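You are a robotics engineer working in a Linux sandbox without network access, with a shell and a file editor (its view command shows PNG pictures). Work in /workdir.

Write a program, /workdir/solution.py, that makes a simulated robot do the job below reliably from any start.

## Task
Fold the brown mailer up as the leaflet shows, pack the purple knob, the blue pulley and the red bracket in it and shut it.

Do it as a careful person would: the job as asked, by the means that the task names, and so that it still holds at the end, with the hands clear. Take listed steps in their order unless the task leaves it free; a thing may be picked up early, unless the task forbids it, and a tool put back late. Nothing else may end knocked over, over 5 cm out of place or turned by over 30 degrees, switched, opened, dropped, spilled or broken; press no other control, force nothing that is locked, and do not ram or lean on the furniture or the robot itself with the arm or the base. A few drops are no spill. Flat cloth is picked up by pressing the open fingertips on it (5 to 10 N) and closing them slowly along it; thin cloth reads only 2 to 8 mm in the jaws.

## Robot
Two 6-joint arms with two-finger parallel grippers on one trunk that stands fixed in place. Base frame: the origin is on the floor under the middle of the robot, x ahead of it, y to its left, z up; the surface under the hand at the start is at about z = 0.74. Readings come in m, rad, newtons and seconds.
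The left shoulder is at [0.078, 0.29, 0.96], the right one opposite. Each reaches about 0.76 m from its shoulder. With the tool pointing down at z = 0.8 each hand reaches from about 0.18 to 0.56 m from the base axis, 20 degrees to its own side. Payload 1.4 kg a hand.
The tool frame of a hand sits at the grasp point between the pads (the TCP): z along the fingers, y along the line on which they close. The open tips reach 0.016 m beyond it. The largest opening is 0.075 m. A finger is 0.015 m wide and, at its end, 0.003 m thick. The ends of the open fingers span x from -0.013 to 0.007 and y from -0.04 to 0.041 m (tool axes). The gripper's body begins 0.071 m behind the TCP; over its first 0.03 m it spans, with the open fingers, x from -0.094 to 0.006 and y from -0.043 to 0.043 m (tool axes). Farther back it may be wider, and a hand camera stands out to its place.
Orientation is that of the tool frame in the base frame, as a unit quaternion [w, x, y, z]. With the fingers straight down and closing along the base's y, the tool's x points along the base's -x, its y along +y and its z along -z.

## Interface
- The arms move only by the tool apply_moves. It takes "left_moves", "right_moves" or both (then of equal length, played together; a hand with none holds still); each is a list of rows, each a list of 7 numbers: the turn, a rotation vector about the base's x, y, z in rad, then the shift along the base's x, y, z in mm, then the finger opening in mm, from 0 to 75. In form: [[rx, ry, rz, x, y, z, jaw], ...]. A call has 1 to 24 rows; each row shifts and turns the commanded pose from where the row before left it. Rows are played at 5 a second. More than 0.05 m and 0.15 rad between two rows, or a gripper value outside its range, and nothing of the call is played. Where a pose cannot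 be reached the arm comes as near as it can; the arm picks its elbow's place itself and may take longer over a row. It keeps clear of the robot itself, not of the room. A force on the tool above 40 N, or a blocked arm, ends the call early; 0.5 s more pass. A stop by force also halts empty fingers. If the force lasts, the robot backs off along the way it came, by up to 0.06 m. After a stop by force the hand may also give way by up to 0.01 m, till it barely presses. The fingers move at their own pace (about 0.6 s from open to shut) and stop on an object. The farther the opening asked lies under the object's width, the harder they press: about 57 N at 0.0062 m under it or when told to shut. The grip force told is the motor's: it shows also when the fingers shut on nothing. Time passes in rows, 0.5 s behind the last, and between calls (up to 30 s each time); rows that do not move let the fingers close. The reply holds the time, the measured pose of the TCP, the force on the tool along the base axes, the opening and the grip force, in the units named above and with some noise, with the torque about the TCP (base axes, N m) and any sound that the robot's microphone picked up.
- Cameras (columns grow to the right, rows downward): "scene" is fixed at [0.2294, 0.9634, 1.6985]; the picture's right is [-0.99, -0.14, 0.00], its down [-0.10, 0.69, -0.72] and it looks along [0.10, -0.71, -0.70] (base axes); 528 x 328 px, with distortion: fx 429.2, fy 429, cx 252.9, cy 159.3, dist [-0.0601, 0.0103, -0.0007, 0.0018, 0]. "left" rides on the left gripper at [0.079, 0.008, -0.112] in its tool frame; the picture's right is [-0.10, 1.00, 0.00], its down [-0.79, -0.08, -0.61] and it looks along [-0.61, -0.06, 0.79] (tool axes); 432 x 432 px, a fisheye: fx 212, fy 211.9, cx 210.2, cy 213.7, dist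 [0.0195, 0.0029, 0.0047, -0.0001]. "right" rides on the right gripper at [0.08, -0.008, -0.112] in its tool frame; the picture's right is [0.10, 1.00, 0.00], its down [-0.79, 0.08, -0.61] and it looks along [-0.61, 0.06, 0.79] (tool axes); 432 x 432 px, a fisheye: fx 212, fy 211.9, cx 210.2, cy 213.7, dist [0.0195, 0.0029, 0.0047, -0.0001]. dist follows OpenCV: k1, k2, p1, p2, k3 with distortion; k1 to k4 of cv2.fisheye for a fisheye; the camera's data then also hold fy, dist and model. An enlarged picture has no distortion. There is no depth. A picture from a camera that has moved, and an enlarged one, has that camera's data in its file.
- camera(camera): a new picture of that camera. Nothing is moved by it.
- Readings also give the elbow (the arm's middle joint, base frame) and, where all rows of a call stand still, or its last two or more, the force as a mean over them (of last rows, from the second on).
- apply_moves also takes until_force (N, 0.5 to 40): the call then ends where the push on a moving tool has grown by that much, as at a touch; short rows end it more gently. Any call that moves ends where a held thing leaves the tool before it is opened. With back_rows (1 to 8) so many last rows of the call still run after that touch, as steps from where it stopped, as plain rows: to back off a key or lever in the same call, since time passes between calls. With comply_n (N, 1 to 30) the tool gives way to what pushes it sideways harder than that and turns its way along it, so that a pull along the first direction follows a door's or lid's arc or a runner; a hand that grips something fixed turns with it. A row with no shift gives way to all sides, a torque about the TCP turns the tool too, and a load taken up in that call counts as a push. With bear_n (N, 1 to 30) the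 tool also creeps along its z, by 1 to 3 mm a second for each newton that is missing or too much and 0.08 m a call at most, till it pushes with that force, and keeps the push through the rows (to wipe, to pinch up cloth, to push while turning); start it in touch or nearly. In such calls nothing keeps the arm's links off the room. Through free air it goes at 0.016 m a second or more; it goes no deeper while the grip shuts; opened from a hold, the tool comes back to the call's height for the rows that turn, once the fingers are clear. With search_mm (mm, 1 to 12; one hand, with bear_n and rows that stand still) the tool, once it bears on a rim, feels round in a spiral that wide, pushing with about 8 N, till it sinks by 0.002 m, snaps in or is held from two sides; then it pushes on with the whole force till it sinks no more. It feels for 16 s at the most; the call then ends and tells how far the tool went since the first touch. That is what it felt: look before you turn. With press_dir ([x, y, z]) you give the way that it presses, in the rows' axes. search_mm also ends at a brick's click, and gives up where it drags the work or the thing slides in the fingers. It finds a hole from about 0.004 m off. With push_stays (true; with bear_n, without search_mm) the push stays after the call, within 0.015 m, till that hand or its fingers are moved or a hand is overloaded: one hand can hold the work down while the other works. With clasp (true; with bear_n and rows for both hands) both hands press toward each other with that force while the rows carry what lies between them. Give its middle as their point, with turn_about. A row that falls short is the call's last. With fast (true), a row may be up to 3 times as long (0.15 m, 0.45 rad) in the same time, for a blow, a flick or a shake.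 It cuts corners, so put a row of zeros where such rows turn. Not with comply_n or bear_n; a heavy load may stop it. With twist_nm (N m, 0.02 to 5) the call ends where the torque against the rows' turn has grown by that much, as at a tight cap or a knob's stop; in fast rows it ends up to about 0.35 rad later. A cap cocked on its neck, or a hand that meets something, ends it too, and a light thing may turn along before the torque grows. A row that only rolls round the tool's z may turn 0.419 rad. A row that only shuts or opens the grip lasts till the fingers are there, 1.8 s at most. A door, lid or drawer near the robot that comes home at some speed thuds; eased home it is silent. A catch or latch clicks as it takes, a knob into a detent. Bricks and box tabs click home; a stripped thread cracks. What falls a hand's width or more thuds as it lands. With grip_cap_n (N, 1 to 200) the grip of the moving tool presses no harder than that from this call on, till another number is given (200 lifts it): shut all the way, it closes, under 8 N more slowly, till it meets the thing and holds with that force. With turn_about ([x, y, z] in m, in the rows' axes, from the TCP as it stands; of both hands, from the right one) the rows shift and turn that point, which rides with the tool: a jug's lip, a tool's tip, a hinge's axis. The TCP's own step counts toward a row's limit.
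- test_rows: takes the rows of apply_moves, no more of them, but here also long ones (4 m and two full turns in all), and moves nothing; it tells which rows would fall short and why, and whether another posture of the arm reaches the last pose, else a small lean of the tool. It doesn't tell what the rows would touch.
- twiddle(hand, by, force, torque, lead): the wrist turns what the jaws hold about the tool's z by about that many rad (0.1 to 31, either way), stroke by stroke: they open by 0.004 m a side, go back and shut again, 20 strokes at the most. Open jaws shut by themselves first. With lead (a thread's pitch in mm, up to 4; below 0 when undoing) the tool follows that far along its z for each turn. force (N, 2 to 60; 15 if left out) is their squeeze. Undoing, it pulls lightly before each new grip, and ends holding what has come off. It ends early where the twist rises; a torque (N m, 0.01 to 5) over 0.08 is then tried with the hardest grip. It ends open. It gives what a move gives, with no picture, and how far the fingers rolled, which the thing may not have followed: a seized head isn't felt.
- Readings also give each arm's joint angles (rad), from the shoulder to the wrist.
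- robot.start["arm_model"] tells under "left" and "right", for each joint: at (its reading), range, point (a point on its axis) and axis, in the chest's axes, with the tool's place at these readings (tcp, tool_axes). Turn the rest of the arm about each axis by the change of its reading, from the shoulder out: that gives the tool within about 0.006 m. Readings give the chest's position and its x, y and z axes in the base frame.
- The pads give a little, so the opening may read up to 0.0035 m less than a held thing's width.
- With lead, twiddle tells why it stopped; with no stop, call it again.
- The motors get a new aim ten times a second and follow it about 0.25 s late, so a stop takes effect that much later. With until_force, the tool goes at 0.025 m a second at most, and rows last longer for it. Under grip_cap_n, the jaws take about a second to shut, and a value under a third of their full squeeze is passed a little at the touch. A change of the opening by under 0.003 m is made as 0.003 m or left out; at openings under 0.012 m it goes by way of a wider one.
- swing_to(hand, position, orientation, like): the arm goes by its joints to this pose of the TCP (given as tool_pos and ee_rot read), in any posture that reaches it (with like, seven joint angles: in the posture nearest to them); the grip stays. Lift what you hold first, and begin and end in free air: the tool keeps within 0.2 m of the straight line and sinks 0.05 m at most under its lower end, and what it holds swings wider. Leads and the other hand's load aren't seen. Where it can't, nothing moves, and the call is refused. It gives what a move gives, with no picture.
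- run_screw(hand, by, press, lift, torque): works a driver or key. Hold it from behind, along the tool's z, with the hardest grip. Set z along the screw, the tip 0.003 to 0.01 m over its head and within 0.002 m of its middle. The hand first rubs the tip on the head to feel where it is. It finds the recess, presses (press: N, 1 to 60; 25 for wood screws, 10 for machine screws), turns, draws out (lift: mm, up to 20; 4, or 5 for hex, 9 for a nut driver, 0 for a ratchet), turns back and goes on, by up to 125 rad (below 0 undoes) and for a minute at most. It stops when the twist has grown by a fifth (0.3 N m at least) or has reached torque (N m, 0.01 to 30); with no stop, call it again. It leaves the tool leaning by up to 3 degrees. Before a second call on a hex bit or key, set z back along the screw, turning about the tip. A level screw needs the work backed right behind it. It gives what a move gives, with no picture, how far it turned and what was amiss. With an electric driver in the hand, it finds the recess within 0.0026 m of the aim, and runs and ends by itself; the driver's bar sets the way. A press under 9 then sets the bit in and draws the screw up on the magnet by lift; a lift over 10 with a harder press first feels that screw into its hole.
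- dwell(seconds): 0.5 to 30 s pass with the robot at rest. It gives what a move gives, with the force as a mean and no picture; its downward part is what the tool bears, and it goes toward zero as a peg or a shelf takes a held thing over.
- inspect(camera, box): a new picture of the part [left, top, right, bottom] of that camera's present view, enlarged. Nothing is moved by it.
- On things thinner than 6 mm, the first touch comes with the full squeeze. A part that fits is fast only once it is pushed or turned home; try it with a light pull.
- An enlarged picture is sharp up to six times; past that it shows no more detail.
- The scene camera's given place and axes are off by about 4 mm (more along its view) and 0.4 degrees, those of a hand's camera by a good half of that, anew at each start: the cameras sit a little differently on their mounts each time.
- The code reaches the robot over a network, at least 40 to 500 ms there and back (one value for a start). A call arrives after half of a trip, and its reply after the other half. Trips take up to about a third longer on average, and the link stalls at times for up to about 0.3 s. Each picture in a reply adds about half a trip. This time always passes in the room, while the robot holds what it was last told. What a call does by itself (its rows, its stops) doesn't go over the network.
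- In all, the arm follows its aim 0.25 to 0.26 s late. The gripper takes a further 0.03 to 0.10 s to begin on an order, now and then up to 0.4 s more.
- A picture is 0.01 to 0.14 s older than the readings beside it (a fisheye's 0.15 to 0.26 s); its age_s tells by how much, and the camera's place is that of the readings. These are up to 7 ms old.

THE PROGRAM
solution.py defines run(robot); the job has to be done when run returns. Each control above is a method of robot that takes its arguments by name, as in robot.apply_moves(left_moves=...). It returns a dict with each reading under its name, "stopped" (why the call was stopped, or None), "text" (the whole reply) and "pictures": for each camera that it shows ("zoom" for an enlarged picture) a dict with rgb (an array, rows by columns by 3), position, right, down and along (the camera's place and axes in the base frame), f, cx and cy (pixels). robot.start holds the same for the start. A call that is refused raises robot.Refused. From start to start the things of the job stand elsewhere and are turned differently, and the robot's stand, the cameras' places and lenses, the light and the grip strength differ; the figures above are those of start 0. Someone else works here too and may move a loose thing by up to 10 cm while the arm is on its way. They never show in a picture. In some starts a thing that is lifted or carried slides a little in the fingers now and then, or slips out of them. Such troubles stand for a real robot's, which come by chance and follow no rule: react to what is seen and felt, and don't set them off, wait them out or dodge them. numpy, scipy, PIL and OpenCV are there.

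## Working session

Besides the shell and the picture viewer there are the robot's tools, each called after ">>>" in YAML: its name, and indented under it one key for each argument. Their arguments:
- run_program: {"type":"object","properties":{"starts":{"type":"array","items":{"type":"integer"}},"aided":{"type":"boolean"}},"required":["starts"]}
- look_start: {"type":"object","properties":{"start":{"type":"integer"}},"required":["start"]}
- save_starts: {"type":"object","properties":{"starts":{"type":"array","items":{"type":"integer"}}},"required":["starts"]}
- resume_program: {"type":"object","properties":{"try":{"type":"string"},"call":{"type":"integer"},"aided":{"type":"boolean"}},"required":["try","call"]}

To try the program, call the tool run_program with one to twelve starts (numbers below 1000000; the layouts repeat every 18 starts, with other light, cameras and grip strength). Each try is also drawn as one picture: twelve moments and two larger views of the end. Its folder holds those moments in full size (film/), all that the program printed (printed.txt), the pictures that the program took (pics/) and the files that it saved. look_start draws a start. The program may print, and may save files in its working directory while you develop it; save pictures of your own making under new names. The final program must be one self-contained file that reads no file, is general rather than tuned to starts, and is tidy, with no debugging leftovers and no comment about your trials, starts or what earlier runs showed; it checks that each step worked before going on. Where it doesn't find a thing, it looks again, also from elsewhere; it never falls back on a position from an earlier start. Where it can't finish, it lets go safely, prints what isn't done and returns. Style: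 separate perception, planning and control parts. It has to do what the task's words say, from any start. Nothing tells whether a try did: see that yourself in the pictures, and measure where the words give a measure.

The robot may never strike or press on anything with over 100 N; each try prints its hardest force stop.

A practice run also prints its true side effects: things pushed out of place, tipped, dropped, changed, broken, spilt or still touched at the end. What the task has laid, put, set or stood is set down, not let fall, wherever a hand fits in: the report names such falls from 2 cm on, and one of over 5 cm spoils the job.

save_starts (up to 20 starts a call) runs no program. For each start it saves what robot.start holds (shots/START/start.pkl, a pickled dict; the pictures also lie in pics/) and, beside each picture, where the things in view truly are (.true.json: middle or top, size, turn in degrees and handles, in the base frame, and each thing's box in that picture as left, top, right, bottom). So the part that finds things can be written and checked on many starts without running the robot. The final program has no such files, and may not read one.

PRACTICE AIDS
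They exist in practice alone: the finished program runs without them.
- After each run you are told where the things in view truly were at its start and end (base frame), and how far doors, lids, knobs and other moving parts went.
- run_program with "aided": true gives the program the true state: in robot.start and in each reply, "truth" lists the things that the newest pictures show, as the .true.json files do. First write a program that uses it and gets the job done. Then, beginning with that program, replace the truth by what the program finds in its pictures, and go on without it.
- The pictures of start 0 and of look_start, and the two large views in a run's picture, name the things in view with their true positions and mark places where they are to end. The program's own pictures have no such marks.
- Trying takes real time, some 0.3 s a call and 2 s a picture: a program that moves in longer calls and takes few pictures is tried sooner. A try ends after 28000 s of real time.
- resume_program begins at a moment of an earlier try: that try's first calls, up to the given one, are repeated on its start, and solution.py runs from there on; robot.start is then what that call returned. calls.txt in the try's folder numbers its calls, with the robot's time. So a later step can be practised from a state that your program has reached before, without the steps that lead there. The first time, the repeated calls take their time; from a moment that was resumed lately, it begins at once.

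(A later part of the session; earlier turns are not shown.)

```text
truly, at the end (base frame, m): brown mailer left wall top middle [0.364, 0.141, 0.8], turned to 81.4 degrees (shut 90.0, open 0.0); brown mailer right wall top middle [0.346, -0.049, 0.8], turned to 80.4 degrees (shut 90.0, open 0.0); brown mailer left lid wing middle [0.363, 0.133, 0.776], turned to 89.0 degrees (shut 90.0, open 0.0); brown mailer right lid wing middle [0.347, -0.041, 0.776], turned to 90.4 degrees (shut 90.0, open 0.0); brown mailer left outer wall middle [0.364, 0.144, 0.771], turned to 89.6 degrees (shut 90.0, open 0.0); brown mailer left inner wall middle [0.363, 0.137, 0.772], turned to 97.8 degrees (shut 90.0, open 0.0); brown mailer right inner wall middle [0.347, -0.045, 0.772], turned to 98.7 degrees (shut 90.0, open 0.0); brown mailer right outer wall middle [0.346, -0.052, 0.771], turned to 89.6 degrees (shut 90.0, open 0.0); brown mailer lid middle [0.355, 0.046, 0.797], turned to 90.9 degrees (shut 90.0, open 0.0); brown mailer front wall middle [0.293, 0.052, 0.77], turned to 89.1 degrees (shut 90.0, open 0.0); brown mailer tuck flap middle [0.296, 0.051, 0.769], turned to 88.7 degrees (shut 90.0, open 0.0); brown mailer back wall middle [0.416, 0.04, 0.771], turned to 91.3 degrees (shut 90.0, open 0.0); crank middle [0.356, -0.31, 0.766], turned 90.0 degrees; red hex driver middle [0.485, 0.434, 0.818], turned -90.0 degrees; spool pinion middle [0.426, -0.296, 0.774], turned -90.0 degrees; crank gear middle [0.426, -0.366, 0.783], turned -90.0 degrees
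truly, parts that move: brown mailer left wall top turns from 90 (shut) to 0 (open) degrees: 0 at the start, 0 to 99 on the way, 81.4 at the end; brown mailer left back ear turns from 90 (shut) to 0 (open) degrees: 0 at the start, -38.1 to 160.7 on the way, 89.6 at the end; brown mailer left inner wall turns from 90 (shut) to 0 (open) degrees: 0 at the start, 0 to 111.3 on the way, 97.8 at the end; brown mailer left outer wall turns from 90 (shut) to 0 (open) degrees: 0 at the start, 0 to 90.4 on the way, 89.6 at the end; brown mailer left lid wing turns from 90 (shut) to 0 (open) degrees: 0 at the start, -21.3 to 157.9 on the way, 89 at the end; brown mailer left front ear turns from 90 (shut) to 0 (open) degrees: -0 at the start, -0 to 158.6 on the way, 89.5 at the end; brown mailer right back ear turns from 90 (shut) to 0 (open) degrees: 0 at the start, -38.1 to 165.3 on the way, 89.6 at the end; brown mailer back wall turns from 90 (shut) to 0 (open) degrees: -0 at the start, -0 to 150.5 on the way, 91.3 at the end
t 714.0 calls 484 cpu 26

start 47: the program ran to its end; ended at 872 s after 481 calls; force stops 0; side effects: none; picture: runs/068_start47/film.png
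truly, at the start (base frame, m): brown mailer middle [0.253, -0.044, 0.741], turned -98.0 degrees; purple knob middle [0.511, 0.213, 0.75], turned 32.0 degrees; brown mailer inside top [0.257, -0.045, 0.743], turned -98.0 degrees; blue pulley middle [0.536, -0.252, 0.75], turned -135.0 degrees; red bracket middle [0.425, -0.301, 0.75], turned -179.0 degrees; brown mailer left outer wall middle [0.272, 0.082, 0.741], turned to 0.0 degrees (shut 90.0, open 0.0); bearing plate middle [0.27, -0.52, 0.744], turned -90.0 degrees; brown mailer left wall top middle [0.277, 0.114, 0.741], turned to 0.0 degrees (shut 90.0, open 0.0); brown mailer left back ear middle [0.359, 0.064, 0.741], turned to 0.0 degrees (shut 90.0, open 0.0); brown mailer left inner wall middle [0.281, 0.146, 0.741], turned to 0.0 degrees (shut 90.0, open 0.0); brown mailer left front ear middle [0.183, 0.09, 0.741], turned to -0.0 degrees (shut 90.0, open 0.0); spacer tube middle [0.356, -0.5, 0.763], turned -90.0 degrees; spacer tube middle [0.356, -0.552, 0.763], turned -90.0 degrees; brown mailer back wall middle [0.343, -0.057, 0.741], turned to -0.0 degrees (shut 90.0, open 0.0); brown mailer front wall middle [0.164, -0.031, 0.741], turned to 0.0 degrees (shut 90.0, open 0.0); crank middle [0.356, -0.41, 0.766], turned 90.0 degrees
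truly, at the end (base frame, m): brown mailer left wall top middle [0.373, 0.049, 0.8], turned to 81.7 degrees (shut 90.0, open 0.0); brown mailer right wall top middle [0.362, -0.141, 0.8], turned to 80.7 degrees (shut 90.0, open 0.0); brown mailer left lid wing middle [0.372, 0.039, 0.776], turned to 95.0 degrees (shut 90.0, open 0.0); brown mailer right lid wing middle [0.362, -0.132, 0.776], turned to 91.9 degrees (shut 90.0, open 0.0); brown mailer left outer wall middle [0.373, 0.053, 0.771], turned to 89.6 degrees (shut 90.0, open 0.0); brown mailer left inner wall middle [0.372, 0.046, 0.772], turned to 97.5 degrees (shut 90.0, open 0.0); brown mailer right outer wall middle [0.361, -0.144, 0.771], turned to 89.6 degrees (shut 90.0, open 0.0); brown mailer right inner wall middle [0.362, -0.137, 0.772], turned to 98.5 degrees (shut 90.0, open 0.0); brown mailer lid middle [0.367, -0.046, 0.797], turned to 90.9 degrees (shut 90.0, open 0.0); brown mailer front wall middle [0.305, -0.042, 0.77], turned to 89.1 degrees (shut 90.0, open 0.0); brown mailer back wall middle [0.428, -0.049, 0.771], turned to 91.3 degrees (shut 90.0, open 0.0); red hex driver middle [0.485, 0.334, 0.818], turned -90.0 degrees; crank middle [0.356, -0.41, 0.766], turned 90.0 degrees; spool pinion middle [0.426, -0.396, 0.774], turned -90.0 degrees; crank gear middle [0.426, -0.466, 0.783], turned -90.0 degrees; gear holder middle [0.393, -0.471, 0.747], turned -90.0 degrees
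truly, parts that move: brown mailer left outer wall turns from 90 (shut) to 0 (open) degrees: 0 at the start, 0 to 90.4 on the way, 89.6 at the end; brown mailer left wall top turns from 90 (shut) to 0 (open) degrees: 0 at the start, 0 to 98.1 on the way, 81.7 at the end; brown mailer left back ear turns from 90 (shut) to 0 (open) degrees: 0 at the start, -43.5 to 154.4 on the way, 89.6 at the end; brown mailer left inner wall turns from 90 (shut) to 0 (open) degrees: 0 at the start, 0 to 105.5 on the way, 97.5 at the end; brown mailer left front ear turns from 90 (shut) to 0 (open) degrees: -0 at the start, -0 to 164.4 on the way, 89.5 at the end; brown mailer back wall turns from 90 (shut) to 0 (open) degrees: -0 at the start, -0 to 151.8 on the way, 91.3 at the end; brown mailer front wall turns from 90 (shut) to 0 (open) degrees: 0 at the start, 0 to 90.1 on the way, 89.1 at the end; brown mailer right back ear turns from 90 (shut) to 0 (open) degrees: 0 at the start, -43.5 to 168.3 on the way, 89.6 at the end
t 871.0 calls 481 cpu 26

start 48: the program ran to its end; ended at 803 s after 467 calls; force stops 0; side effects: none; picture: runs/068_start48/film.png
truly, at the start (base frame, m): brown mailer middle [0.355, -0.009, 0.741], turned -53.0 degrees; purple knob middle [0.619, 0.214, 0.75], turned -129.0 degrees; brown mailer inside top [0.358, -0.007, 0.743], turned -53.0 degrees; blue pulley middle [0.28, -0.224, 0.75], turned 66.0 degrees; red bracket middle [0.534, -0.237, 0.75], turned -96.0 degrees; brown mailer left outer wall middle [0.279, 0.093, 0.741], turned to 0.0 degrees (shut 90.0, open 0.0); brown mailer left back ear middle [0.354, 0.142, 0.741], turned to 0.0 degrees (shut 90.0, open 0.0); brown mailer left wall top middle [0.26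, 0.119, 0.741], turned to 0.0 degrees (shut 90.0, open 0.0); brown mailer left inner wall middle [0.241, 0.145, 0.741], turned to 0.0 degrees (shut 90.0, open 0.0); brown mailer back wall middle [0.428, 0.045, 0.741], turned to -0.0 degrees (shut 90.0, open 0.0); brown mailer left front ear middle [0.21, 0.036, 0.741], turned to -0.0 degrees (shut 90.0, open 0.0); brown mailer left lid wing middle [0.435, 0.186, 0.741], turned to 0.0 degrees (shut 90.0, open 0.0); brown mailer front wall middle [0.283, -0.063, 0.741], turned to 0.0 degrees (shut 90.0, open 0.0); brown mailer lid middle [0.499, 0.098, 0.741], turned to -0.0 degrees (shut 90.0, open 0.0); brown mailer right front ear middle [0.356, -0.16, 0.741], turned to -0.0 degrees (shut 90.0, open 0.0); brown mailer right back ear middle [0.5, -0.054, 0.741], turned to 0.0 degrees (shut 90.0, open 0.0)
truly, at the end (base frame, m): brown mailer left wall top middle [0.381, 0.071, 0.8], turned to 81.5 degrees (shut 90.0, open 0.0); brown mailer right wall top middle [0.367, -0.119, 0.8], turned to 80.5 degrees (shut 90.0, open 0.0); brown mailer right lid wing middle [0.368, -0.111, 0.776], turned to 89.0 degrees (shut 90.0, open 0.0); brown mailer left lid wing middle [0.38, 0.06, 0.776], turned to 96.3 degrees (shut 90.0, open 0.0); brown mailer right outer wall middle [0.367, -0.123, 0.771], turned to 89.6 degrees (shut 90.0, open 0.0); brown mailer right inner wall middle [0.368, -0.116, 0.772], turned to 98.7 degrees (shut 90.0, open 0.0); brown mailer left outer wall middle [0.381, 0.074, 0.771], turned to 89.6 degrees (shut 90.0, open 0.0); brown mailer left inner wall middle [0.381, 0.067, 0.772], turned to 97.7 degrees (shut 90.0, open 0.0); brown mailer lid middle [0.374, -0.024, 0.797], turned to 90.8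 degrees (shut 90.0, open 0.0); brown mailer front wall middle [0.312, -0.02, 0.77], turned to 89.1 degrees (shut 90.0, open 0.0); brown mailer tuck flap middle [0.315, -0.02, 0.769], turned to 88.7 degrees (shut 90.0, open 0.0); brown mailer back wall middle [0.435, -0.029, 0.771], turned to 91.3 degrees (shut 90.0, open 0.0); crank middle [0.356, -0.36, 0.766], turned 90.0 degrees; spool pinion middle [0.426, -0.346, 0.774], turned -90.0 degrees; red hex driver middle [0.485, 0.384, 0.818], turned -90.0 degrees; crank gear middle [0.426, -0.416, 0.783], turned -90.0 degrees
truly, parts that move: brown mailer left outer wall turns from 90 (shut) to 0 (open) degrees: 0 at the start, 0 to 90.4 on the way, 89.6 at the end; brown mailer left back ear turns from 90 (shut) to 0 (open) degrees: 0 at the start, -45.1 to 155.3 on the way, 89.6 at the end; brown mailer left wall top turns from 90 (shut) to 0 (open) degrees: 0 at the start, 0 to 98.8 on the way, 81.5 at the end; brown mailer left inner wall turns from 90 (shut) to 0 (open) degrees: 0 at the start, 0 to 111.1 on the way, 97.7 at the end; brown mailer back wall turns from 90 (shut) to 0 (open) degrees: -0 at the start, -0 to 152.3 on the way, 91.3 at the end; brown mailer left front ear turns from 90 (shut) to 0 (open) degrees: -0 at the start, -0 to 169.8 on the way, 89.5 at the end; brown mailer left lid wing turns from 90 (shut) to 0 (open) degrees: 0 at the start, -21 to 162.7 on the way, 96.3 at the end; brown mailer front wall turns from 90 (shut) to 0 (open) degrees: 0 at the start, 0 to 90 on the way, 89.1 at the end
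t 801.8 calls 467 cpu 26

start 42: the program ran to its end; ended at 712 s after 500 calls; force stops 0; side effects: none; picture: runs/068_start42/film.png
truly, at the start (base frame, m): brown mailer middle [0.303, 0.069, 0.741], turned -89.0 degrees; purple knob middle [0.469, 0.276, 0.75], turned -79.0 degrees; brown mailer inside top [0.307, 0.069, 0.743], turned -89.0 degrees; blue pulley middle [0.396, -0.212, 0.75], turned -71.0 degrees; red bracket middle [0.497, -0.188, 0.75], turned -152.0 degrees; spacer tube middle [0.406, -0.452, 0.763], turned -90.0 degrees; brown mailer left back ear middle [0.391, 0.192, 0.741], turned to 0.0 degrees (shut 90.0, open 0.0); brown mailer left outer wall middle [0.302, 0.196, 0.741], turned to 0.0 degrees (shut 90.0, open 0.0); bearing plate middle [0.32, -0.42, 0.744], turned -90.0 degrees; spacer tube middle [0.406, -0.4, 0.763], turned -90.0 degrees; brown mailer left wall top middle [0.301, 0.229, 0.741], turned to 0.0 degrees (shut 90.0, open 0.0); brown mailer back wall middle [0.393, 0.07, 0.741], turned to -0.0 degrees (shut 90.0, open 0.0); double gear middle [0.476, -0.448, 0.774], turned -90.0 degrees; brown mailer left inner wall middle [0.301, 0.261, 0.741], turned to 0.0 degrees (shut 90.0, open 0.0); brown mailer left lid wing middle [0.483, 0.179, 0.741], turned to 0.0 degrees (shut 90.0, open 0.0); gearbox base middle [0.435, -0.62, 0.778], turned -90.0 degrees
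truly, at the end (base frame, m): brown mailer left wall top middle [0.36, 0.129, 0.8], turned to 80.4 degrees (shut 90.0, open 0.0); brown mailer right wall top middle [0.377, -0.061, 0.8], turned to 82.4 degrees (shut 90.0, open 0.0); brown mailer left lid wing middle [0.361, 0.121, 0.776], turned to 90.4 degrees (shut 90.0, open 0.0); brown mailer right lid wing middle [0.376, -0.052, 0.776], turned to 90.9 degrees (shut 90.0, open 0.0); brown mailer left outer wall middle [0.36, 0.132, 0.771], turned to 89.6 degrees (shut 90.0, open 0.0); brown mailer left inner wall middle [0.361, 0.125, 0.772], turned to 98.7 degrees (shut 90.0, open 0.0); brown mailer right outer wall middle [0.377, -0.064, 0.771], turned to 89.6 degrees (shut 90.0, open 0.0); brown mailer right inner wall middle [0.376, -0.057, 0.772], turned to 96.9 degrees (shut 90.0, open 0.0); brown mailer lid middle [0.369, 0.034, 0.797], turned to 90.8 degrees (shut 90.0, open 0.0); brown mailer front wall middle [0.307, 0.029, 0.77], turned to 89.1 degrees (shut 90.0, open 0.0); brown mailer tuck flap middle [0.31, 0.029, 0.769], turned to 88.7 degrees (shut 90.0, open 0.0); brown mailer back wall middle [0.429, 0.039, 0.771], turned to 91.3 degrees (shut 90.0, open 0.0); crank middle [0.406, -0.31, 0.766], turned 90.0 degrees; spool pinion middle [0.476, -0.296, 0.774], turned -90.0 degrees; crank gear middle [0.476, -0.366, 0.783], turned -90.0 degrees; red hex driver middle [0.535, 0.434, 0.818], turned -90.0 degrees
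truly, parts that move: brown mailer left back ear turns from 90 (shut) to 0 (open) degrees: 0 at the start, -30.5 to 162.6 on the way, 89.6 at the end; brown mailer left outer wall turns from 90 (shut) to 0 (open) degrees: 0 at the start, 0 to 90.4 on the way, 89.6 at the end; brown mailer left wall top turns from 90 (shut) to 0 (open) degrees: 0 at the start, 0 to 98.9 on the way, 80.4 at the end; brown mailer back wall turns from 90 (shut) to 0 (open) degrees: -0 at the start, -0 to 148.7 on the way, 91.3 at the end; brown mailer left inner wall turns from 90 (shut) to 0 (open) degrees: 0 at the start, 0 to 110.4 on the way, 98.7 at the end; brown mailer left lid wing turns from 90 (shut) to 0 (open) degrees: 0 at the start, 0 to 154.1 on the way, 90.4 at the end; brown mailer right inner wall turns from 90 (shut) to 0 (open) degrees: 0 at the start, 0 to 109.3 on the way, 96.9 at the end; brown mailer right wall top turns from 90 (shut) to 0 (open) degrees: 0 at the start, 0 to 98.3 on the way, 82.4 at the end
t 712.1 calls 500 cpu 25

start 51: the program ran to its end; ended at 271 s after 304 calls; force stops 0; side effects: none; picture: runs/068_start51/film.png
truly, at the start (base frame, m): brown mailer middle [0.252, 0.252, 0.741], turned -72.0 degrees; purple knob middle [0.203, 0.532, 0.75], turned 65.0 degrees; brown mailer inside top [0.256, 0.253, 0.743], turned -72.0 degrees; blue pulley middle [0.42, 0.09, 0.75], turned 65.0 degrees; red bracket middle [0.35, -0.079, 0.75], turned 15.0 degrees; brown mailer left back ear middle [0.3, 0.396, 0.741], turned to 0.0 degrees (shut 90.0, open 0.0); brown mailer right inner wall middle [0.31, 0.069, 0.741], turned to 0.0 degrees (shut 90.0, open 0.0); brown mailer right wall top middle [0.301, 0.1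, 0.741], turned to 0.0 degrees (shut 90.0, open 0.0); brown mailer left lid wing middle [0.391, 0.41, 0.741], turned to 0.0 degrees (shut 90.0, open 0.0); brown mailer right outer wall middle [0.291, 0.13, 0.741], turned to 0.0 degrees (shut 90.0, open 0.0); brown mailer right front ear middle [0.204, 0.108, 0.741], turned to -0.0 degrees (shut 90.0, open 0.0); mailer leaflet middle [0.479, 0.54, 0.873], turned -28.0 degrees; brown mailer back wall middle [0.338, 0.279, 0.741], turned to -0.0 degrees (shut 90.0, open 0.0); brown mailer left outer wall middle [0.213, 0.373, 0.741], turned to 0.0 degrees (shut 90.0, open 0.0); brown mailer lid middle [0.423, 0.306, 0.741], turned to -0.0 degrees (shut 90.0, open 0.0); brown mailer left wall top middle [0.203, 0.404, 0.741], turned to 0.0 degrees (shut 90.0, open 0.0)
truly, at the end (base frame, m): brown mailer middle [0.252, 0.252, 0.741], turned -72.0 degrees; purple knob middle [0.203, 0.532, 0.75], turned 65.0 degrees; brown mailer inside top [0.256, 0.253, 0.743], turned -72.0 degrees; blue pulley middle [0.42, 0.09, 0.75], turned 65.0 degrees; red bracket middle [0.35, -0.079, 0.75], turned 15.0 degrees; brown mailer left back ear middle [0.3, 0.396, 0.741], turned to 0.0 degrees (shut 90.0, open 0.0); brown mailer right wall top middle [0.301, 0.1, 0.741], turned to 0.0 degrees (shut 90.0, open 0.0); brown mailer right inner wall middle [0.31, 0.069, 0.741], turned to 0.0 degrees (shut 90.0, open 0.0); brown mailer right outer wall middle [0.291, 0.13, 0.741], turned to 0.0 degrees (shut 90.0, open 0.0); brown mailer right back ear middle [0.374, 0.163, 0.741], turned to 0.0 degrees (shut 90.0, open 0.0); brown mailer left lid wing middle [0.391, 0.41, 0.741], turned to 0.0 degrees (shut 90.0, open 0.0); brown mailer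 back wall middle [0.338, 0.279, 0.741], turned to -0.0 degrees (shut 90.0, open 0.0); brown mailer left outer wall middle [0.213, 0.373, 0.741], turned to 0.0 degrees (shut 90.0, open 0.0); mailer leaflet middle [0.479, 0.54, 0.873], turned -28.0 degrees; brown mailer left wall top middle [0.203, 0.404, 0.741], turned to 0.0 degrees (shut 90.0, open 0.0); brown mailer lid middle [0.423, 0.306, 0.741], turned to -0.0 degrees (shut 90.0, open 0.0)
truly, parts that move: brown mailer left back ear turns from 90 (shut) to 0 (open) degrees: 0 at the start, 0 to 0 on the way, 0 at the end; brown mailer right inner wall turns from 90 (shut) to 0 (open) degrees: 0 at the start, 0 to 0 on the way, 0 at the end; brown mailer right wall top turns from 90 (shut) to 0 (open) degrees: 0 at the start, 0 to 0 on the way, 0 at the end; brown mailer left lid wing turns from 90 (shut) to 0 (open) degrees: 0 at the start, 0 to 0 on the way, 0 at the end; brown mailer right outer wall turns from 90 (shut) to 0 (open) degrees: 0 at the start, 0 to 0 on the way, 0 at the end; brown mailer right front ear turns from 90 (shut) to 0 (open) degrees: -0 at the start, -0 to -0 on the way, -0 at the end; brown mailer back wall turns from 90 (shut) to 0 (open) degrees: -0 at the start, -0 to -0 on the way, -0 at the end; brown mailer left outer wall turns from 90 (shut) to 0 (open) degrees: 0 at the start, 0 to 0 on the way, 0 at the end
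While making room: the purple knob cannot be taken
While making room: the purple knob cannot be taken
While making room: the purple knob cannot be taken
While making room: the purple knob cannot be taken
Not done: making room; folding the back wall; folding the front wall; folding the first side; folding the second side; packing the parts; shutting the lid
t 270.6 calls 304 cpu 17

start 52: the program ran to its end; ended at 780 s after 484 calls; force stops 0; side effects: none; picture: runs/068_start52/film.png
truly, at the start (base frame, m): brown mailer middle [0.286, 0.096, 0.741], turned -111.0 degrees; purple knob middle [0.506, 0.277, 0.75], turned 40.0 degrees; brown mailer inside top [0.289, 0.095, 0.743], turned -111.0 degrees; blue pulley middle [0.436, -0.224, 0.75], turned -147.0 degrees; red bracket middle [0.216, -0.187, 0.75], turned -112.0 degrees; brown mailer right back ear middle [0.326, -0.05, 0.741], turned to 0.0 degrees (shut 90.0, open 0.0); brown mailer left outer wall middle [0.331, 0.216, 0.741], turned to 0.0 degrees (shut 90.0, open 0.0); brown mailer left wall top middle [0.342, 0.246, 0.741], turned to 0.0 degrees (shut 90.0, open 0.0); brown mailer left back ear middle [0.412, 0.179, 0.741], turned to 0.0 degrees (shut 90.0, open 0.0); brown mailer left inner wall middle [0.353, 0.276, 0.741], turned to 0.0 degrees (shut 90.0, open 0.0); brown mailer right lid wing middle [0.417, -0.069, 0.741], turned to 0.0 degrees (shut 90.0, open 0.0); brown mailer right wall top middle [0.229, -0.053, 0.741], turned to 0.0 degrees (shut 90.0, open 0.0); brown mailer right outer wall middle [0.241, -0.023, 0.741], turned to 0.0 degrees (shut 90.0, open 0.0); brown mailer right inner wall middle [0.218, -0.083, 0.741], turned to 0.0 degrees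 (shut 90.0, open 0.0); brown mailer left front ear middle [0.245, 0.242, 0.741], turned to -0.0 degrees (shut 90.0, open 0.0); brown mailer back wall middle [0.371, 0.064, 0.741], turned to -0.0 degrees (shut 90.0, open 0.0)
truly, at the end (base frame, m): brown mailer left wall top middle [0.387, 0.14, 0.8], turned to 81.3 degrees (shut 90.0, open 0.0); brown mailer right wall top middle [0.37, -0.049, 0.8], turned to 80.7 degrees (shut 90.0, open 0.0); brown mailer left lid wing middle [0.386, 0.131, 0.776], turned to 94.0 degrees (shut 90.0, open 0.0); brown mailer left inner wall middle [0.386, 0.137, 0.772], turned to 98.0 degrees (shut 90.0, open 0.0); brown mailer left outer wall middle [0.387, 0.144, 0.771], turned to 89.6 degrees (shut 90.0, open 0.0); brown mailer right lid wing middle [0.371, -0.041, 0.776], turned to 89.0 degrees (shut 90.0, open 0.0); brown mailer right outer wall middle [0.37, -0.053, 0.771], turned to 89.6 degrees (shut 90.0, open 0.0); brown mailer right inner wall middle [0.371, -0.045, 0.772], turned to 98.5 degrees (shut 90.0, open 0.0); brown mailer lid middle [0.379, 0.046, 0.797], turned to 90.9 degrees (shut 90.0, open 0.0); brown mailer front wall middle [0.317, 0.051, 0.77], turned to 89.1 degrees (shut 90.0, open 0.0); brown mailer tuck flap middle [0.32, 0.051, 0.769], turned to 88.7 degrees (shut 90.0, open 0.0); brown mailer back wall middle [0.439, 0.04, 0.771], turned to 91.3 degrees (shut 90.0, open 0.0); crank middle [0.356, -0.31, 0.766], turned 90.0 degrees; red hex driver middle [0.485, 0.434, 0.818], turned -90.0 degrees; spool pinion middle [0.426, -0.296, 0.774], turned -90.0 degrees; crank gear middle [0.426, -0.366, 0.783], turned -90.0 degrees
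truly, parts that move: brown mailer right back ear turns from 90 (shut) to 0 (open) degrees: 0 at the start, -37.2 to 164.1 on the way, 89.6 at the end; brown mailer left outer wall turns from 90 (shut) to 0 (open) degrees: 0 at the start, 0 to 90.4 on the way, 89.6 at the end; brown mailer left wall top turns from 90 (shut) to 0 (open) degrees: 0 at the start, 0 to 98.4 on the way, 81.3 at the end; brown mailer left back ear turns from 90 (shut) to 0 (open) degrees: 0 at the start, -37.2 to 153.2 on the way, 89.6 at the end; brown mailer left inner wall turns from 90 (shut) to 0 (open) degrees: 0 at the start, 0 to 110.2 on the way, 98 at the end; brown mailer right lid wing turns from 90 (shut) to 0 (open) degrees: 0 at the start, 0 to 147.7 on the way, 89 at the end; brown mailer right wall top turns from 90 (shut) to 0 (open) degrees: 0 at the start, 0 to 98.9 on the way, 80.7 at the end; brown mailer right outer wall turns from 90 (shut) to 0 (open) degrees: 0 at the start, 0 to 90.5 on the way, 89.6 at the end
t 778.6 calls 484 cpu 26

start 53: the program ran to its end; ended at 707 s after 481 calls; force stops 0; side effects: none; picture: runs/068_start53/film.png
truly, at the start (base frame, m): brown mailer middle [0.374, -0.089, 0.741], turned -88.0 degrees; purple knob middle [0.559, 0.2, 0.75], turned -150.0 degrees; brown mailer inside top [0.378, -0.089, 0.743], turned -88.0 degrees; blue pulley middle [0.263, -0.311, 0.75], turned 73.0 degrees; red bracket middle [0.521, -0.28, 0.75], turned 109.0 degrees; brown mailer left front ear middle [0.281, 0.03, 0.741], turned to -0.0 degrees (shut 90.0, open 0.0); brown mailer right inner wall middle [0.379, -0.281, 0.741], turned to 0.0 degrees (shut 90.0, open 0.0); brown mailer right wall top middle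 [0.378, -0.249, 0.741], turned to 0.0 degrees (shut 90.0, open 0.0); crank middle [0.406, -0.41, 0.766], turned 90.0 degrees; brown mailer right outer wall middle [0.377, -0.217, 0.741], turned to 0.0 degrees (shut 90.0, open 0.0); brown mailer left outer wall middle [0.37, 0.038, 0.741], turned to 0.0 degrees (shut 90.0, open 0.0); brown mailer left wall top middle [0.369, 0.07, 0.741], turned to 0.0 degrees (shut 90.0, open 0.0); spool pinion middle [0.476, -0.396, 0.774], turned -90.0 degrees; brown mailer front wall middle [0.283, -0.092, 0.741], turned to 0.0 degrees (shut 90.0, open 0.0); brown mailer right front ear middle [0.288, -0.214, 0.741], turned to -0.0 degrees (shut 90.0, open 0.0); brown mailer left inner wall middle [0.368, 0.102, 0.741], turned to 0.0 degrees (shut 90.0, open 0.0)
truly, at the end (base frame, m): brown mailer left wall top middle [0.369, 0.064, 0.8], turned to 81.7 degrees (shut 90.0, open 0.0); brown mailer right wall top middle [0.35, -0.125, 0.8], turned to 80.6 degrees (shut 90.0, open 0.0); brown mailer left lid wing middle [0.368, 0.054, 0.776], turned to 95.7 degrees (shut 90.0, open 0.0); brown mailer right lid wing middle [0.351, -0.116, 0.776], turned to 93.0 degrees (shut 90.0, open 0.0); brown mailer left outer wall middle [0.37, 0.068, 0.771], turned to 89.6 degrees (shut 90.0, open 0.0); brown mailer left inner wall middle [0.369, 0.06, 0.772], turned to 97.5 degrees (shut 90.0, open 0.0); brown mailer right inner wall middle [0.35, -0.121, 0.772], turned to 98.6 degrees (shut 90.0, open 0.0); brown mailer right outer wall middle [0.35, -0.128, 0.771], turned to 89.6 degrees (shut 90.0, open 0.0); brown mailer lid middle [0.36, -0.03, 0.797], turned to 90.8 degrees (shut 90.0, open 0.0); brown mailer front wall middle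 [0.298, -0.024, 0.77], turned to 89.3 degrees (shut 90.0, open 0.0); brown mailer tuck flap middle [0.301, -0.024, 0.77], turned to 88.7 degrees (shut 90.0, open 0.0); brown mailer back wall middle [0.42, -0.037, 0.771], turned to 91.1 degrees (shut 90.0, open 0.0); red hex driver middle [0.535, 0.334, 0.818], turned -90.0 degrees; crank middle [0.406, -0.41, 0.766], turned 90.0 degrees; spool pinion middle [0.476, -0.396, 0.774], turned -90.0 degrees; tool stand middle [0.503, 0.38, 0.763], turned -90.0 degrees
truly, parts that move: brown mailer left front ear turns from 90 (shut) to 0 (open) degrees: -0 at the start, -0 to 165.9 on the way, 89.5 at the end; brown mailer right inner wall turns from 90 (shut) to 0 (open) degrees: 0 at the start, 0 to 111.4 on the way, 98.6 at the end; brown mailer right wall top turns from 90 (shut) to 0 (open) degrees: 0 at the start, 0 to 98.8 on the way, 80.6 at the end; brown mailer right outer wall turns from 90 (shut) to 0 (open) degrees: 0 at the start, 0 to 90.6 on the way, 89.6 at the end; brown mailer left outer wall turns from 90 (shut) to 0 (open) degrees: 0 at the start, 0 to 90.4 on the way, 89.6 at the end; brown mailer left wall top turns from 90 (shut) to 0 (open) degrees: 0 at the start, 0 to 98.7 on the way, 81.7 at the end; brown mailer front wall turns from 90 (shut) to 0 (open) degrees: 0 at the start, 0 to 90.4 on the way, 89.3 at the end; brown mailer right front ear turns from 90 (shut) to 0 (open) degrees: -0 at the start, -1.4 to 169.1 on the way, 89.5 at the end
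t 706.3 calls 481 cpu 26

start 43: the program ran to its end; ended at 782 s after 481 calls; force stops 0; side effects: none; picture: runs/068_start43/film.png
truly, at the start (base frame, m): brown mailer middle [0.306, -0.01, 0.741], turned -116.0 degrees; purple knob middle [0.511, 0.165, 0.75], turned 126.0 degrees; brown mailer inside top [0.31, -0.012, 0.743], turned -116.0 degrees; blue pulley middle [0.425, -0.283, 0.75], turned 157.0 degrees; red bracket middle [0.344, -0.264, 0.75], turned -168.0 degrees; brown mailer front wall middle [0.225, 0.03, 0.741], turned to 0.0 degrees (shut 90.0, open 0.0); brown mailer left front ear middle [0.28, 0.139, 0.741], turned to -0.0 degrees (shut 90.0, open 0.0); brown mailer left outer wall middle [0.363, 0.104, 0.741], turned to 0.0 degrees (shut 90.0, open 0.0); brown mailer left wall top middle [0.377, 0.133, 0.741], turned to 0.0 degrees (shut 90.0, open 0.0); brown mailer back wall middle [0.388, -0.05, 0.741], turned to -0.0 degrees (shut 90.0, open 0.0); brown mailer left inner wall middle [0.391, 0.162, 0.741], turned to 0.0 degrees (shut 90.0, open 0.0); brown mailer right front ear middle [0.172, -0.08, 0.741], turned to -0.0 degrees (shut 90.0, open 0.0); brown mailer left back ear middle [0.44, 0.06, 0.741], turned to 0.0 degrees (shut 90.0, open 0.0); brown mailer right outer wall middle [0.25, -0.124, 0.741], turned to 0.0 degrees (shut 90.0, open 0.0); brown mailer right back ear middle [0.332, -0.159, 0.741], turned to 0.0 degrees (shut 90.0, open 0.0); brown mailer right wall top middle [0.236, -0.153, 0.741], turned to 0.0 degrees (shut 90.0, open 0.0)
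truly, at the end (base frame, m): brown mailer left wall top middle [0.388, 0.053, 0.8], turned to 81.3 degrees (shut 90.0, open 0.0); brown mailer right wall top middle [0.371, -0.137, 0.8], turned to 80.7 degrees (shut 90.0, open 0.0); brown mailer left lid wing middle [0.387, 0.043, 0.776], turned to 95.0 degrees (shut 90.0, open 0.0); brown mailer right lid wing middle [0.371, -0.129, 0.776], turned to 89.1 degrees (shut 90.0, open 0.0); brown mailer left outer wall middle [0.389, 0.056, 0.771], turned to 89.6 degrees (shut 90.0, open 0.0); brown mailer left inner wall middle [0.388, 0.049, 0.772], turned to 97.9 degrees (shut 90.0, open 0.0); brown mailer right outer wall middle [0.37, -0.14, 0.771], turned to 89.6 degrees (shut 90.0, open 0.0); brown mailer right inner wall middle [0.371, -0.133, 0.772], turned to 98.5 degrees (shut 90.0, open 0.0); brown mailer lid middle [0.38, -0.042, 0.797], turned to 90.9 degrees (shut 90.0, open 0.0); brown mailer front wall middle [0.318, -0.036, 0.77], turned to 89.1 degrees (shut 90.0, open 0.0); brown mailer back wall middle [0.44, -0.048, 0.771], turned to 91.3 degrees (shut 90.0, open 0.0); red hex driver middle [0.485, 0.334, 0.818], turned -90.0 degrees; crank middle [0.356, -0.41, 0.766], turned 90.0 degrees; spool pinion middle [0.426, -0.396, 0.774], turned -90.0 degrees; crank gear middle [0.426, -0.466, 0.783], turned -90.0 degrees; tool stand middle [0.453, 0.38, 0.763], turned -90.0 degrees
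truly, parts that move: brown mailer front wall turns from 90 (shut) to 0 (open) degrees: 0 at the start, 0 to 90 on the way, 89.1 at the end; brown mailer left front ear turns from 90 (shut) to 0 (open) degrees: -0 at the start, -0 to 169.6 on the way, 89.5 at the end; brown mailer left outer wall turns from 90 (shut) to 0 (open) degrees: 0 at the start, 0 to 90.4 on the way, 89.6 at the end; brown mailer left wall top turns from 90 (shut) to 0 (open) degrees: 0 at the start, 0 to 98.3 on the way, 81.3 at the end; brown mailer back wall turns from 90 (shut) to 0 (open) degrees: -0 at the start, -0 to 148.9 on the way, 91.3 at the end; brown mailer left inner wall turns from 90 (shut) to 0 (open) degrees: 0 at the start, 0 to 109.5 on the way, 97.9 at the end; brown mailer right front ear turns from 90 (shut) to 0 (open) degrees: -0 at the start, -1.1 to 160.5 on the way, 89.5 at the end; brown mailer left back ear turns from 90 (shut) to 0 (open) degrees: 0 at the start, -31.5 to 148.7 on the way, 89.6 at the end
t 780.9 calls 481 cpu 24

start 38: the program ran to its end; ended at 126 s after 121 calls; force stops 0; side effects: none; picture: runs/068_start38/film.png
truly, at the start (base frame, m): brown mailer middle [0.334, -0.041, 0.741], turned -107.0 degrees; purple knob middle [0.512, 0.137, 0.75], turned -25.0 degrees; brown mailer inside top [0.337, -0.042, 0.743], turned -107.0 degrees; blue pulley middle [0.494, -0.355, 0.75], turned 173.0 degrees; red bracket middle [0.346, -0.38, 0.75], turned 149.0 degrees; brown mailer front wall middle [0.248, -0.014, 0.741], turned to 0.0 degrees (shut 90.0, open 0.0); brown mailer left front ear middle [0.285, 0.103, 0.741], turned to -0.0 degrees (shut 90.0, open 0.0); brown mailer left outer wall middle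 [0.372, 0.081, 0.741], turned to 0.0 degrees (shut 90.0, open 0.0); brown mailer left wall top middle [0.381, 0.112, 0.741], turned to 0.0 degrees (shut 90.0, open 0.0); brown mailer right inner wall middle [0.276, -0.224, 0.741], turned to 0.0 degrees (shut 90.0, open 0.0); brown mailer right front ear middle [0.212, -0.131, 0.741], turned to -0.0 degrees (shut 90.0, open 0.0); brown mailer left inner wall middle [0.391, 0.142, 0.741], turned to 0.0 degrees (shut 90.0, open 0.0); brown mailer right wall top middle [0.286, -0.193, 0.741], turned to 0.0 degrees (shut 90.0, open 0.0); brown mailer back wall middle [0.42, -0.068, 0.741], turned to -0.0 degrees (shut 90.0, open 0.0); brown mailer right outer wall middle [0.296, -0.162, 0.741], turned to 0.0 degrees (shut 90.0, open 0.0); brown mailer left back ear middle [0.455, 0.049, 0.741], turned to 0.0 degrees (shut 90.0, open 0.0)
truly, at the end (base frame, m): brown mailer middle [0.334, -0.041, 0.741], turned -107.0 degrees; purple knob middle [0.512, 0.137, 0.75], turned -25.0 degrees; brown mailer inside top [0.337, -0.042, 0.743], turned -107.0 degrees; blue pulley middle [0.494, -0.355, 0.75], turned 173.0 degrees; red bracket middle [0.346, -0.38, 0.75], turned 149.0 degrees; brown mailer left inner wall middle [0.391, 0.142, 0.741], turned to 0.0 degrees (shut 90.0, open 0.0); red hex driver middle [0.535, 0.284, 0.818], turned -90.0 degrees; brown mailer left wall top middle [0.381, 0.112, 0.741], turned to 0.0 degrees (shut 90.0, open 0.0); brown mailer right back ear middle [0.382, -0.184, 0.741], turned to 0.0 degrees (shut 90.0, open 0.0); brown mailer left outer wall middle [0.372, 0.081, 0.741], turned to 0.0 degrees (shut 90.0, open 0.0); brown mailer right lid wing middle [0.474, -0.198, 0.741], turned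 to 0.0 degrees (shut 90.0, open 0.0); brown mailer right inner wall middle [0.276, -0.224, 0.741], turned to 0.0 degrees (shut 90.0, open 0.0); brown mailer right wall top middle [0.286, -0.193, 0.741], turned to 0.0 degrees (shut 90.0, open 0.0); brown mailer left front ear middle [0.285, 0.103, 0.741], turned to -0.0 degrees (shut 90.0, open 0.0); brown mailer right outer wall middle [0.296, -0.162, 0.741], turned to 0.0 degrees (shut 90.0, open 0.0); brown mailer left back ear middle [0.455, 0.049, 0.741], turned to 0.0 degrees (shut 90.0, open 0.0)
truly, parts that move: brown mailer front wall turns from 90 (shut) to 0 (open) degrees: 0 at the start, 0 to 0 on the way, 0 at the end; brown mailer left front ear turns from 90 (shut) to 0 (open) degrees: -0 at the start, -0 to -0 on the way, -0 at the end; brown mailer left outer wall turns from 90 (shut) to 0 (open) degrees: 0 at the start, 0 to 0 on the way, 0 at the end; brown mailer left wall top turns from 90 (shut) to 0 (open) degrees: 0 at the start, 0 to 0 on the way, 0 at the end; brown mailer right inner wall turns from 90 (shut) to 0 (open) degrees: 0 at the start, 0 to 0 on the way, 0 at the end; brown mailer right front ear turns from 90 (shut) to 0 (open) degrees: -0 at the start, -0 to -0 on the way, -0 at the end; brown mailer left inner wall turns from 90 (shut) to 0 (open) degrees: 0 at the start, 0 to 0 on the way, 0 at the end; brown mailer right wall top turns from 90 (shut) to 0 (open) degrees: 0 at the start, 0 to 0 on the way, 0 at the end
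While finding the mailer and the parts: the pictures of the flat mailer disagree
While finding the mailer and the parts: the pictures of the flat mailer disagree
While finding the mailer and the parts: the pictures of the flat mailer disagree
While finding the mailer and the parts: the pictures of the flat mailer disagree
Not done: finding the mailer and the parts; making room; folding the back wall; folding the front wall; folding the first side; folding the second side; packing the parts; shutting the lid
t 126.3 calls 121 cpu 11

start 49: the program ran to its end; ended at 740 s after 465 calls; force stops 0; side effects: none; picture: runs/068_start49/film.png
truly, at the start (base frame, m): brown mailer middle [0.369, -0.002, 0.741], turned -97.0 degrees; purple knob middle [0.638, 0.151, 0.75], turned -125.0 degrees; brown mailer inside top [0.373, -0.003, 0.743], turned -97.0 degrees; blue pulley middle [0.572, -0.274, 0.75], turned 41.0 degrees; red bracket middle [0.464, -0.272, 0.75], turned 70.0 degrees; brown mailer right inner wall middle [0.346, -0.192, 0.741], turned to 0.0 degrees (shut 90.0, open 0.0); brown mailer right wall top middle [0.35, -0.161, 0.741], turned to 0.0 degrees (shut 90.0, open 0.0); brown mailer right outer wall middle [0.353, -0.129, 0.741], turned to 0.0 degrees (shut 90.0, open 0.0); brown mailer left front ear middle [0.296, 0.13, 0.741], turned to -0.0 degrees (shut 90.0, open 0.0); brown mailer left outer wall middle [0.385, 0.124, 0.741], turned to 0.0 degrees (shut 90.0, open 0.0); brown mailer front wall middle [0.28, 0.009, 0.741], turned to 0.0 degrees (shut 90.0, open 0.0); brown mailer left wall top middle [0.389, 0.157, 0.741], turned to 0.0 degrees (shut 90.0, open 0.0); brown mailer right front ear middle [0.266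, -0.113, 0.741], turned to -0.0 degrees (shut 90.0, open 0.0); brown mailer right back ear middle [0.443, -0.134, 0.741], turned to 0.0 degrees (shut 90.0, open 0.0); brown mailer left inner wall middle [0.393, 0.188, 0.741], turned to 0.0 degrees (shut 90.0, open 0.0); brown mailer left back ear middle [0.473, 0.108, 0.741], turned to 0.0 degrees (shut 90.0, open 0.0)
truly, at the end (base frame, m): brown mailer middle [0.368, -0.023, 0.741], turned -96.0 degrees; red bracket middle [0.357, 0.026, 0.753], turned 81.0 degrees; brown mailer right wall top middle [0.357, -0.118, 0.8], turned to 80.4 degrees (shut 90.0, open 0.0); brown mailer left wall top middle [0.378, 0.072, 0.8], turned to 82.5 degrees (shut 90.0, open 0.0); brown mailer right lid wing middle [0.355, -0.109, 0.787], turned to 90.6 degrees (shut 90.0, open 0.0); brown mailer left lid wing middle [0.374, 0.063, 0.787], turned to 93.0 degrees (shut 90.0, open 0.0); brown mailer right outer wall middle [0.357, -0.121, 0.771], turned to 89.6 degrees (shut 90.0, open 0.0); brown mailer lid middle [0.369, -0.023, 0.808], turned to 80.9 degrees (shut 90.0, open 0.0); brown mailer left outer wall middle [0.379, 0.075, 0.771], turned to 89.6 degrees (shut 90.0, open 0.0); brown mailer tuck flap middle [0.31, -0.016, 0.791], turned to 97.1 degrees (shut 90.0, open 0.0); brown mailer front wall middle [0.306, -0.016, 0.77], turned to 89.4 degrees (shut 90.0, open 0.0); crank middle [0.456, -0.36, 0.766], turned 90.0 degrees; spool pinion middle [0.526, -0.346, 0.774], turned -90.0 degrees; red hex driver middle [0.585, 0.384, 0.818], turned -90.0 degrees; spacer tube middle [0.456, -0.45, 0.763], turned -90.0 degrees; crank gear middle [0.526, -0.416, 0.783], turned -90.0 degrees
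truly, parts that move: brown mailer right inner wall turns from 90 (shut) to 0 (open) degrees: 0 at the start, 0 to 110 on the way, 98.7 at the end; brown mailer right wall top turns from 90 (shut) to 0 (open) degrees: 0 at the start, 0 to 98.4 on the way, 80.4 at the end; brown mailer right outer wall turns from 90 (shut) to 0 (open) degrees: 0 at the start, 0 to 90.1 on the way, 89.6 at the end; brown mailer left front ear turns from 90 (shut) to 0 (open) degrees: -0 at the start, -0 to 160.2 on the way, 89.5 at the end; brown mailer left outer wall turns from 90 (shut) to 0 (open) degrees: 0 at the start, 0 to 90.4 on the way, 89.6 at the end; brown mailer front wall turns from 90 (shut) to 0 (open) degrees: 0 at the start, -4.5 to 89.8 on the way, 89.4 at the end; brown mailer left wall top turns from 90 (shut) to 0 (open) degrees: 0 at the start, 0 to 98.3 on the way, 82.5 at the end; brown mailer right front ear turns from 90 (shut) to 0 (open) degrees: -0 at the start, -3.7 to 162.5 on the way, 89.5 at the end
t 739.2 calls 465 cpu 34
```

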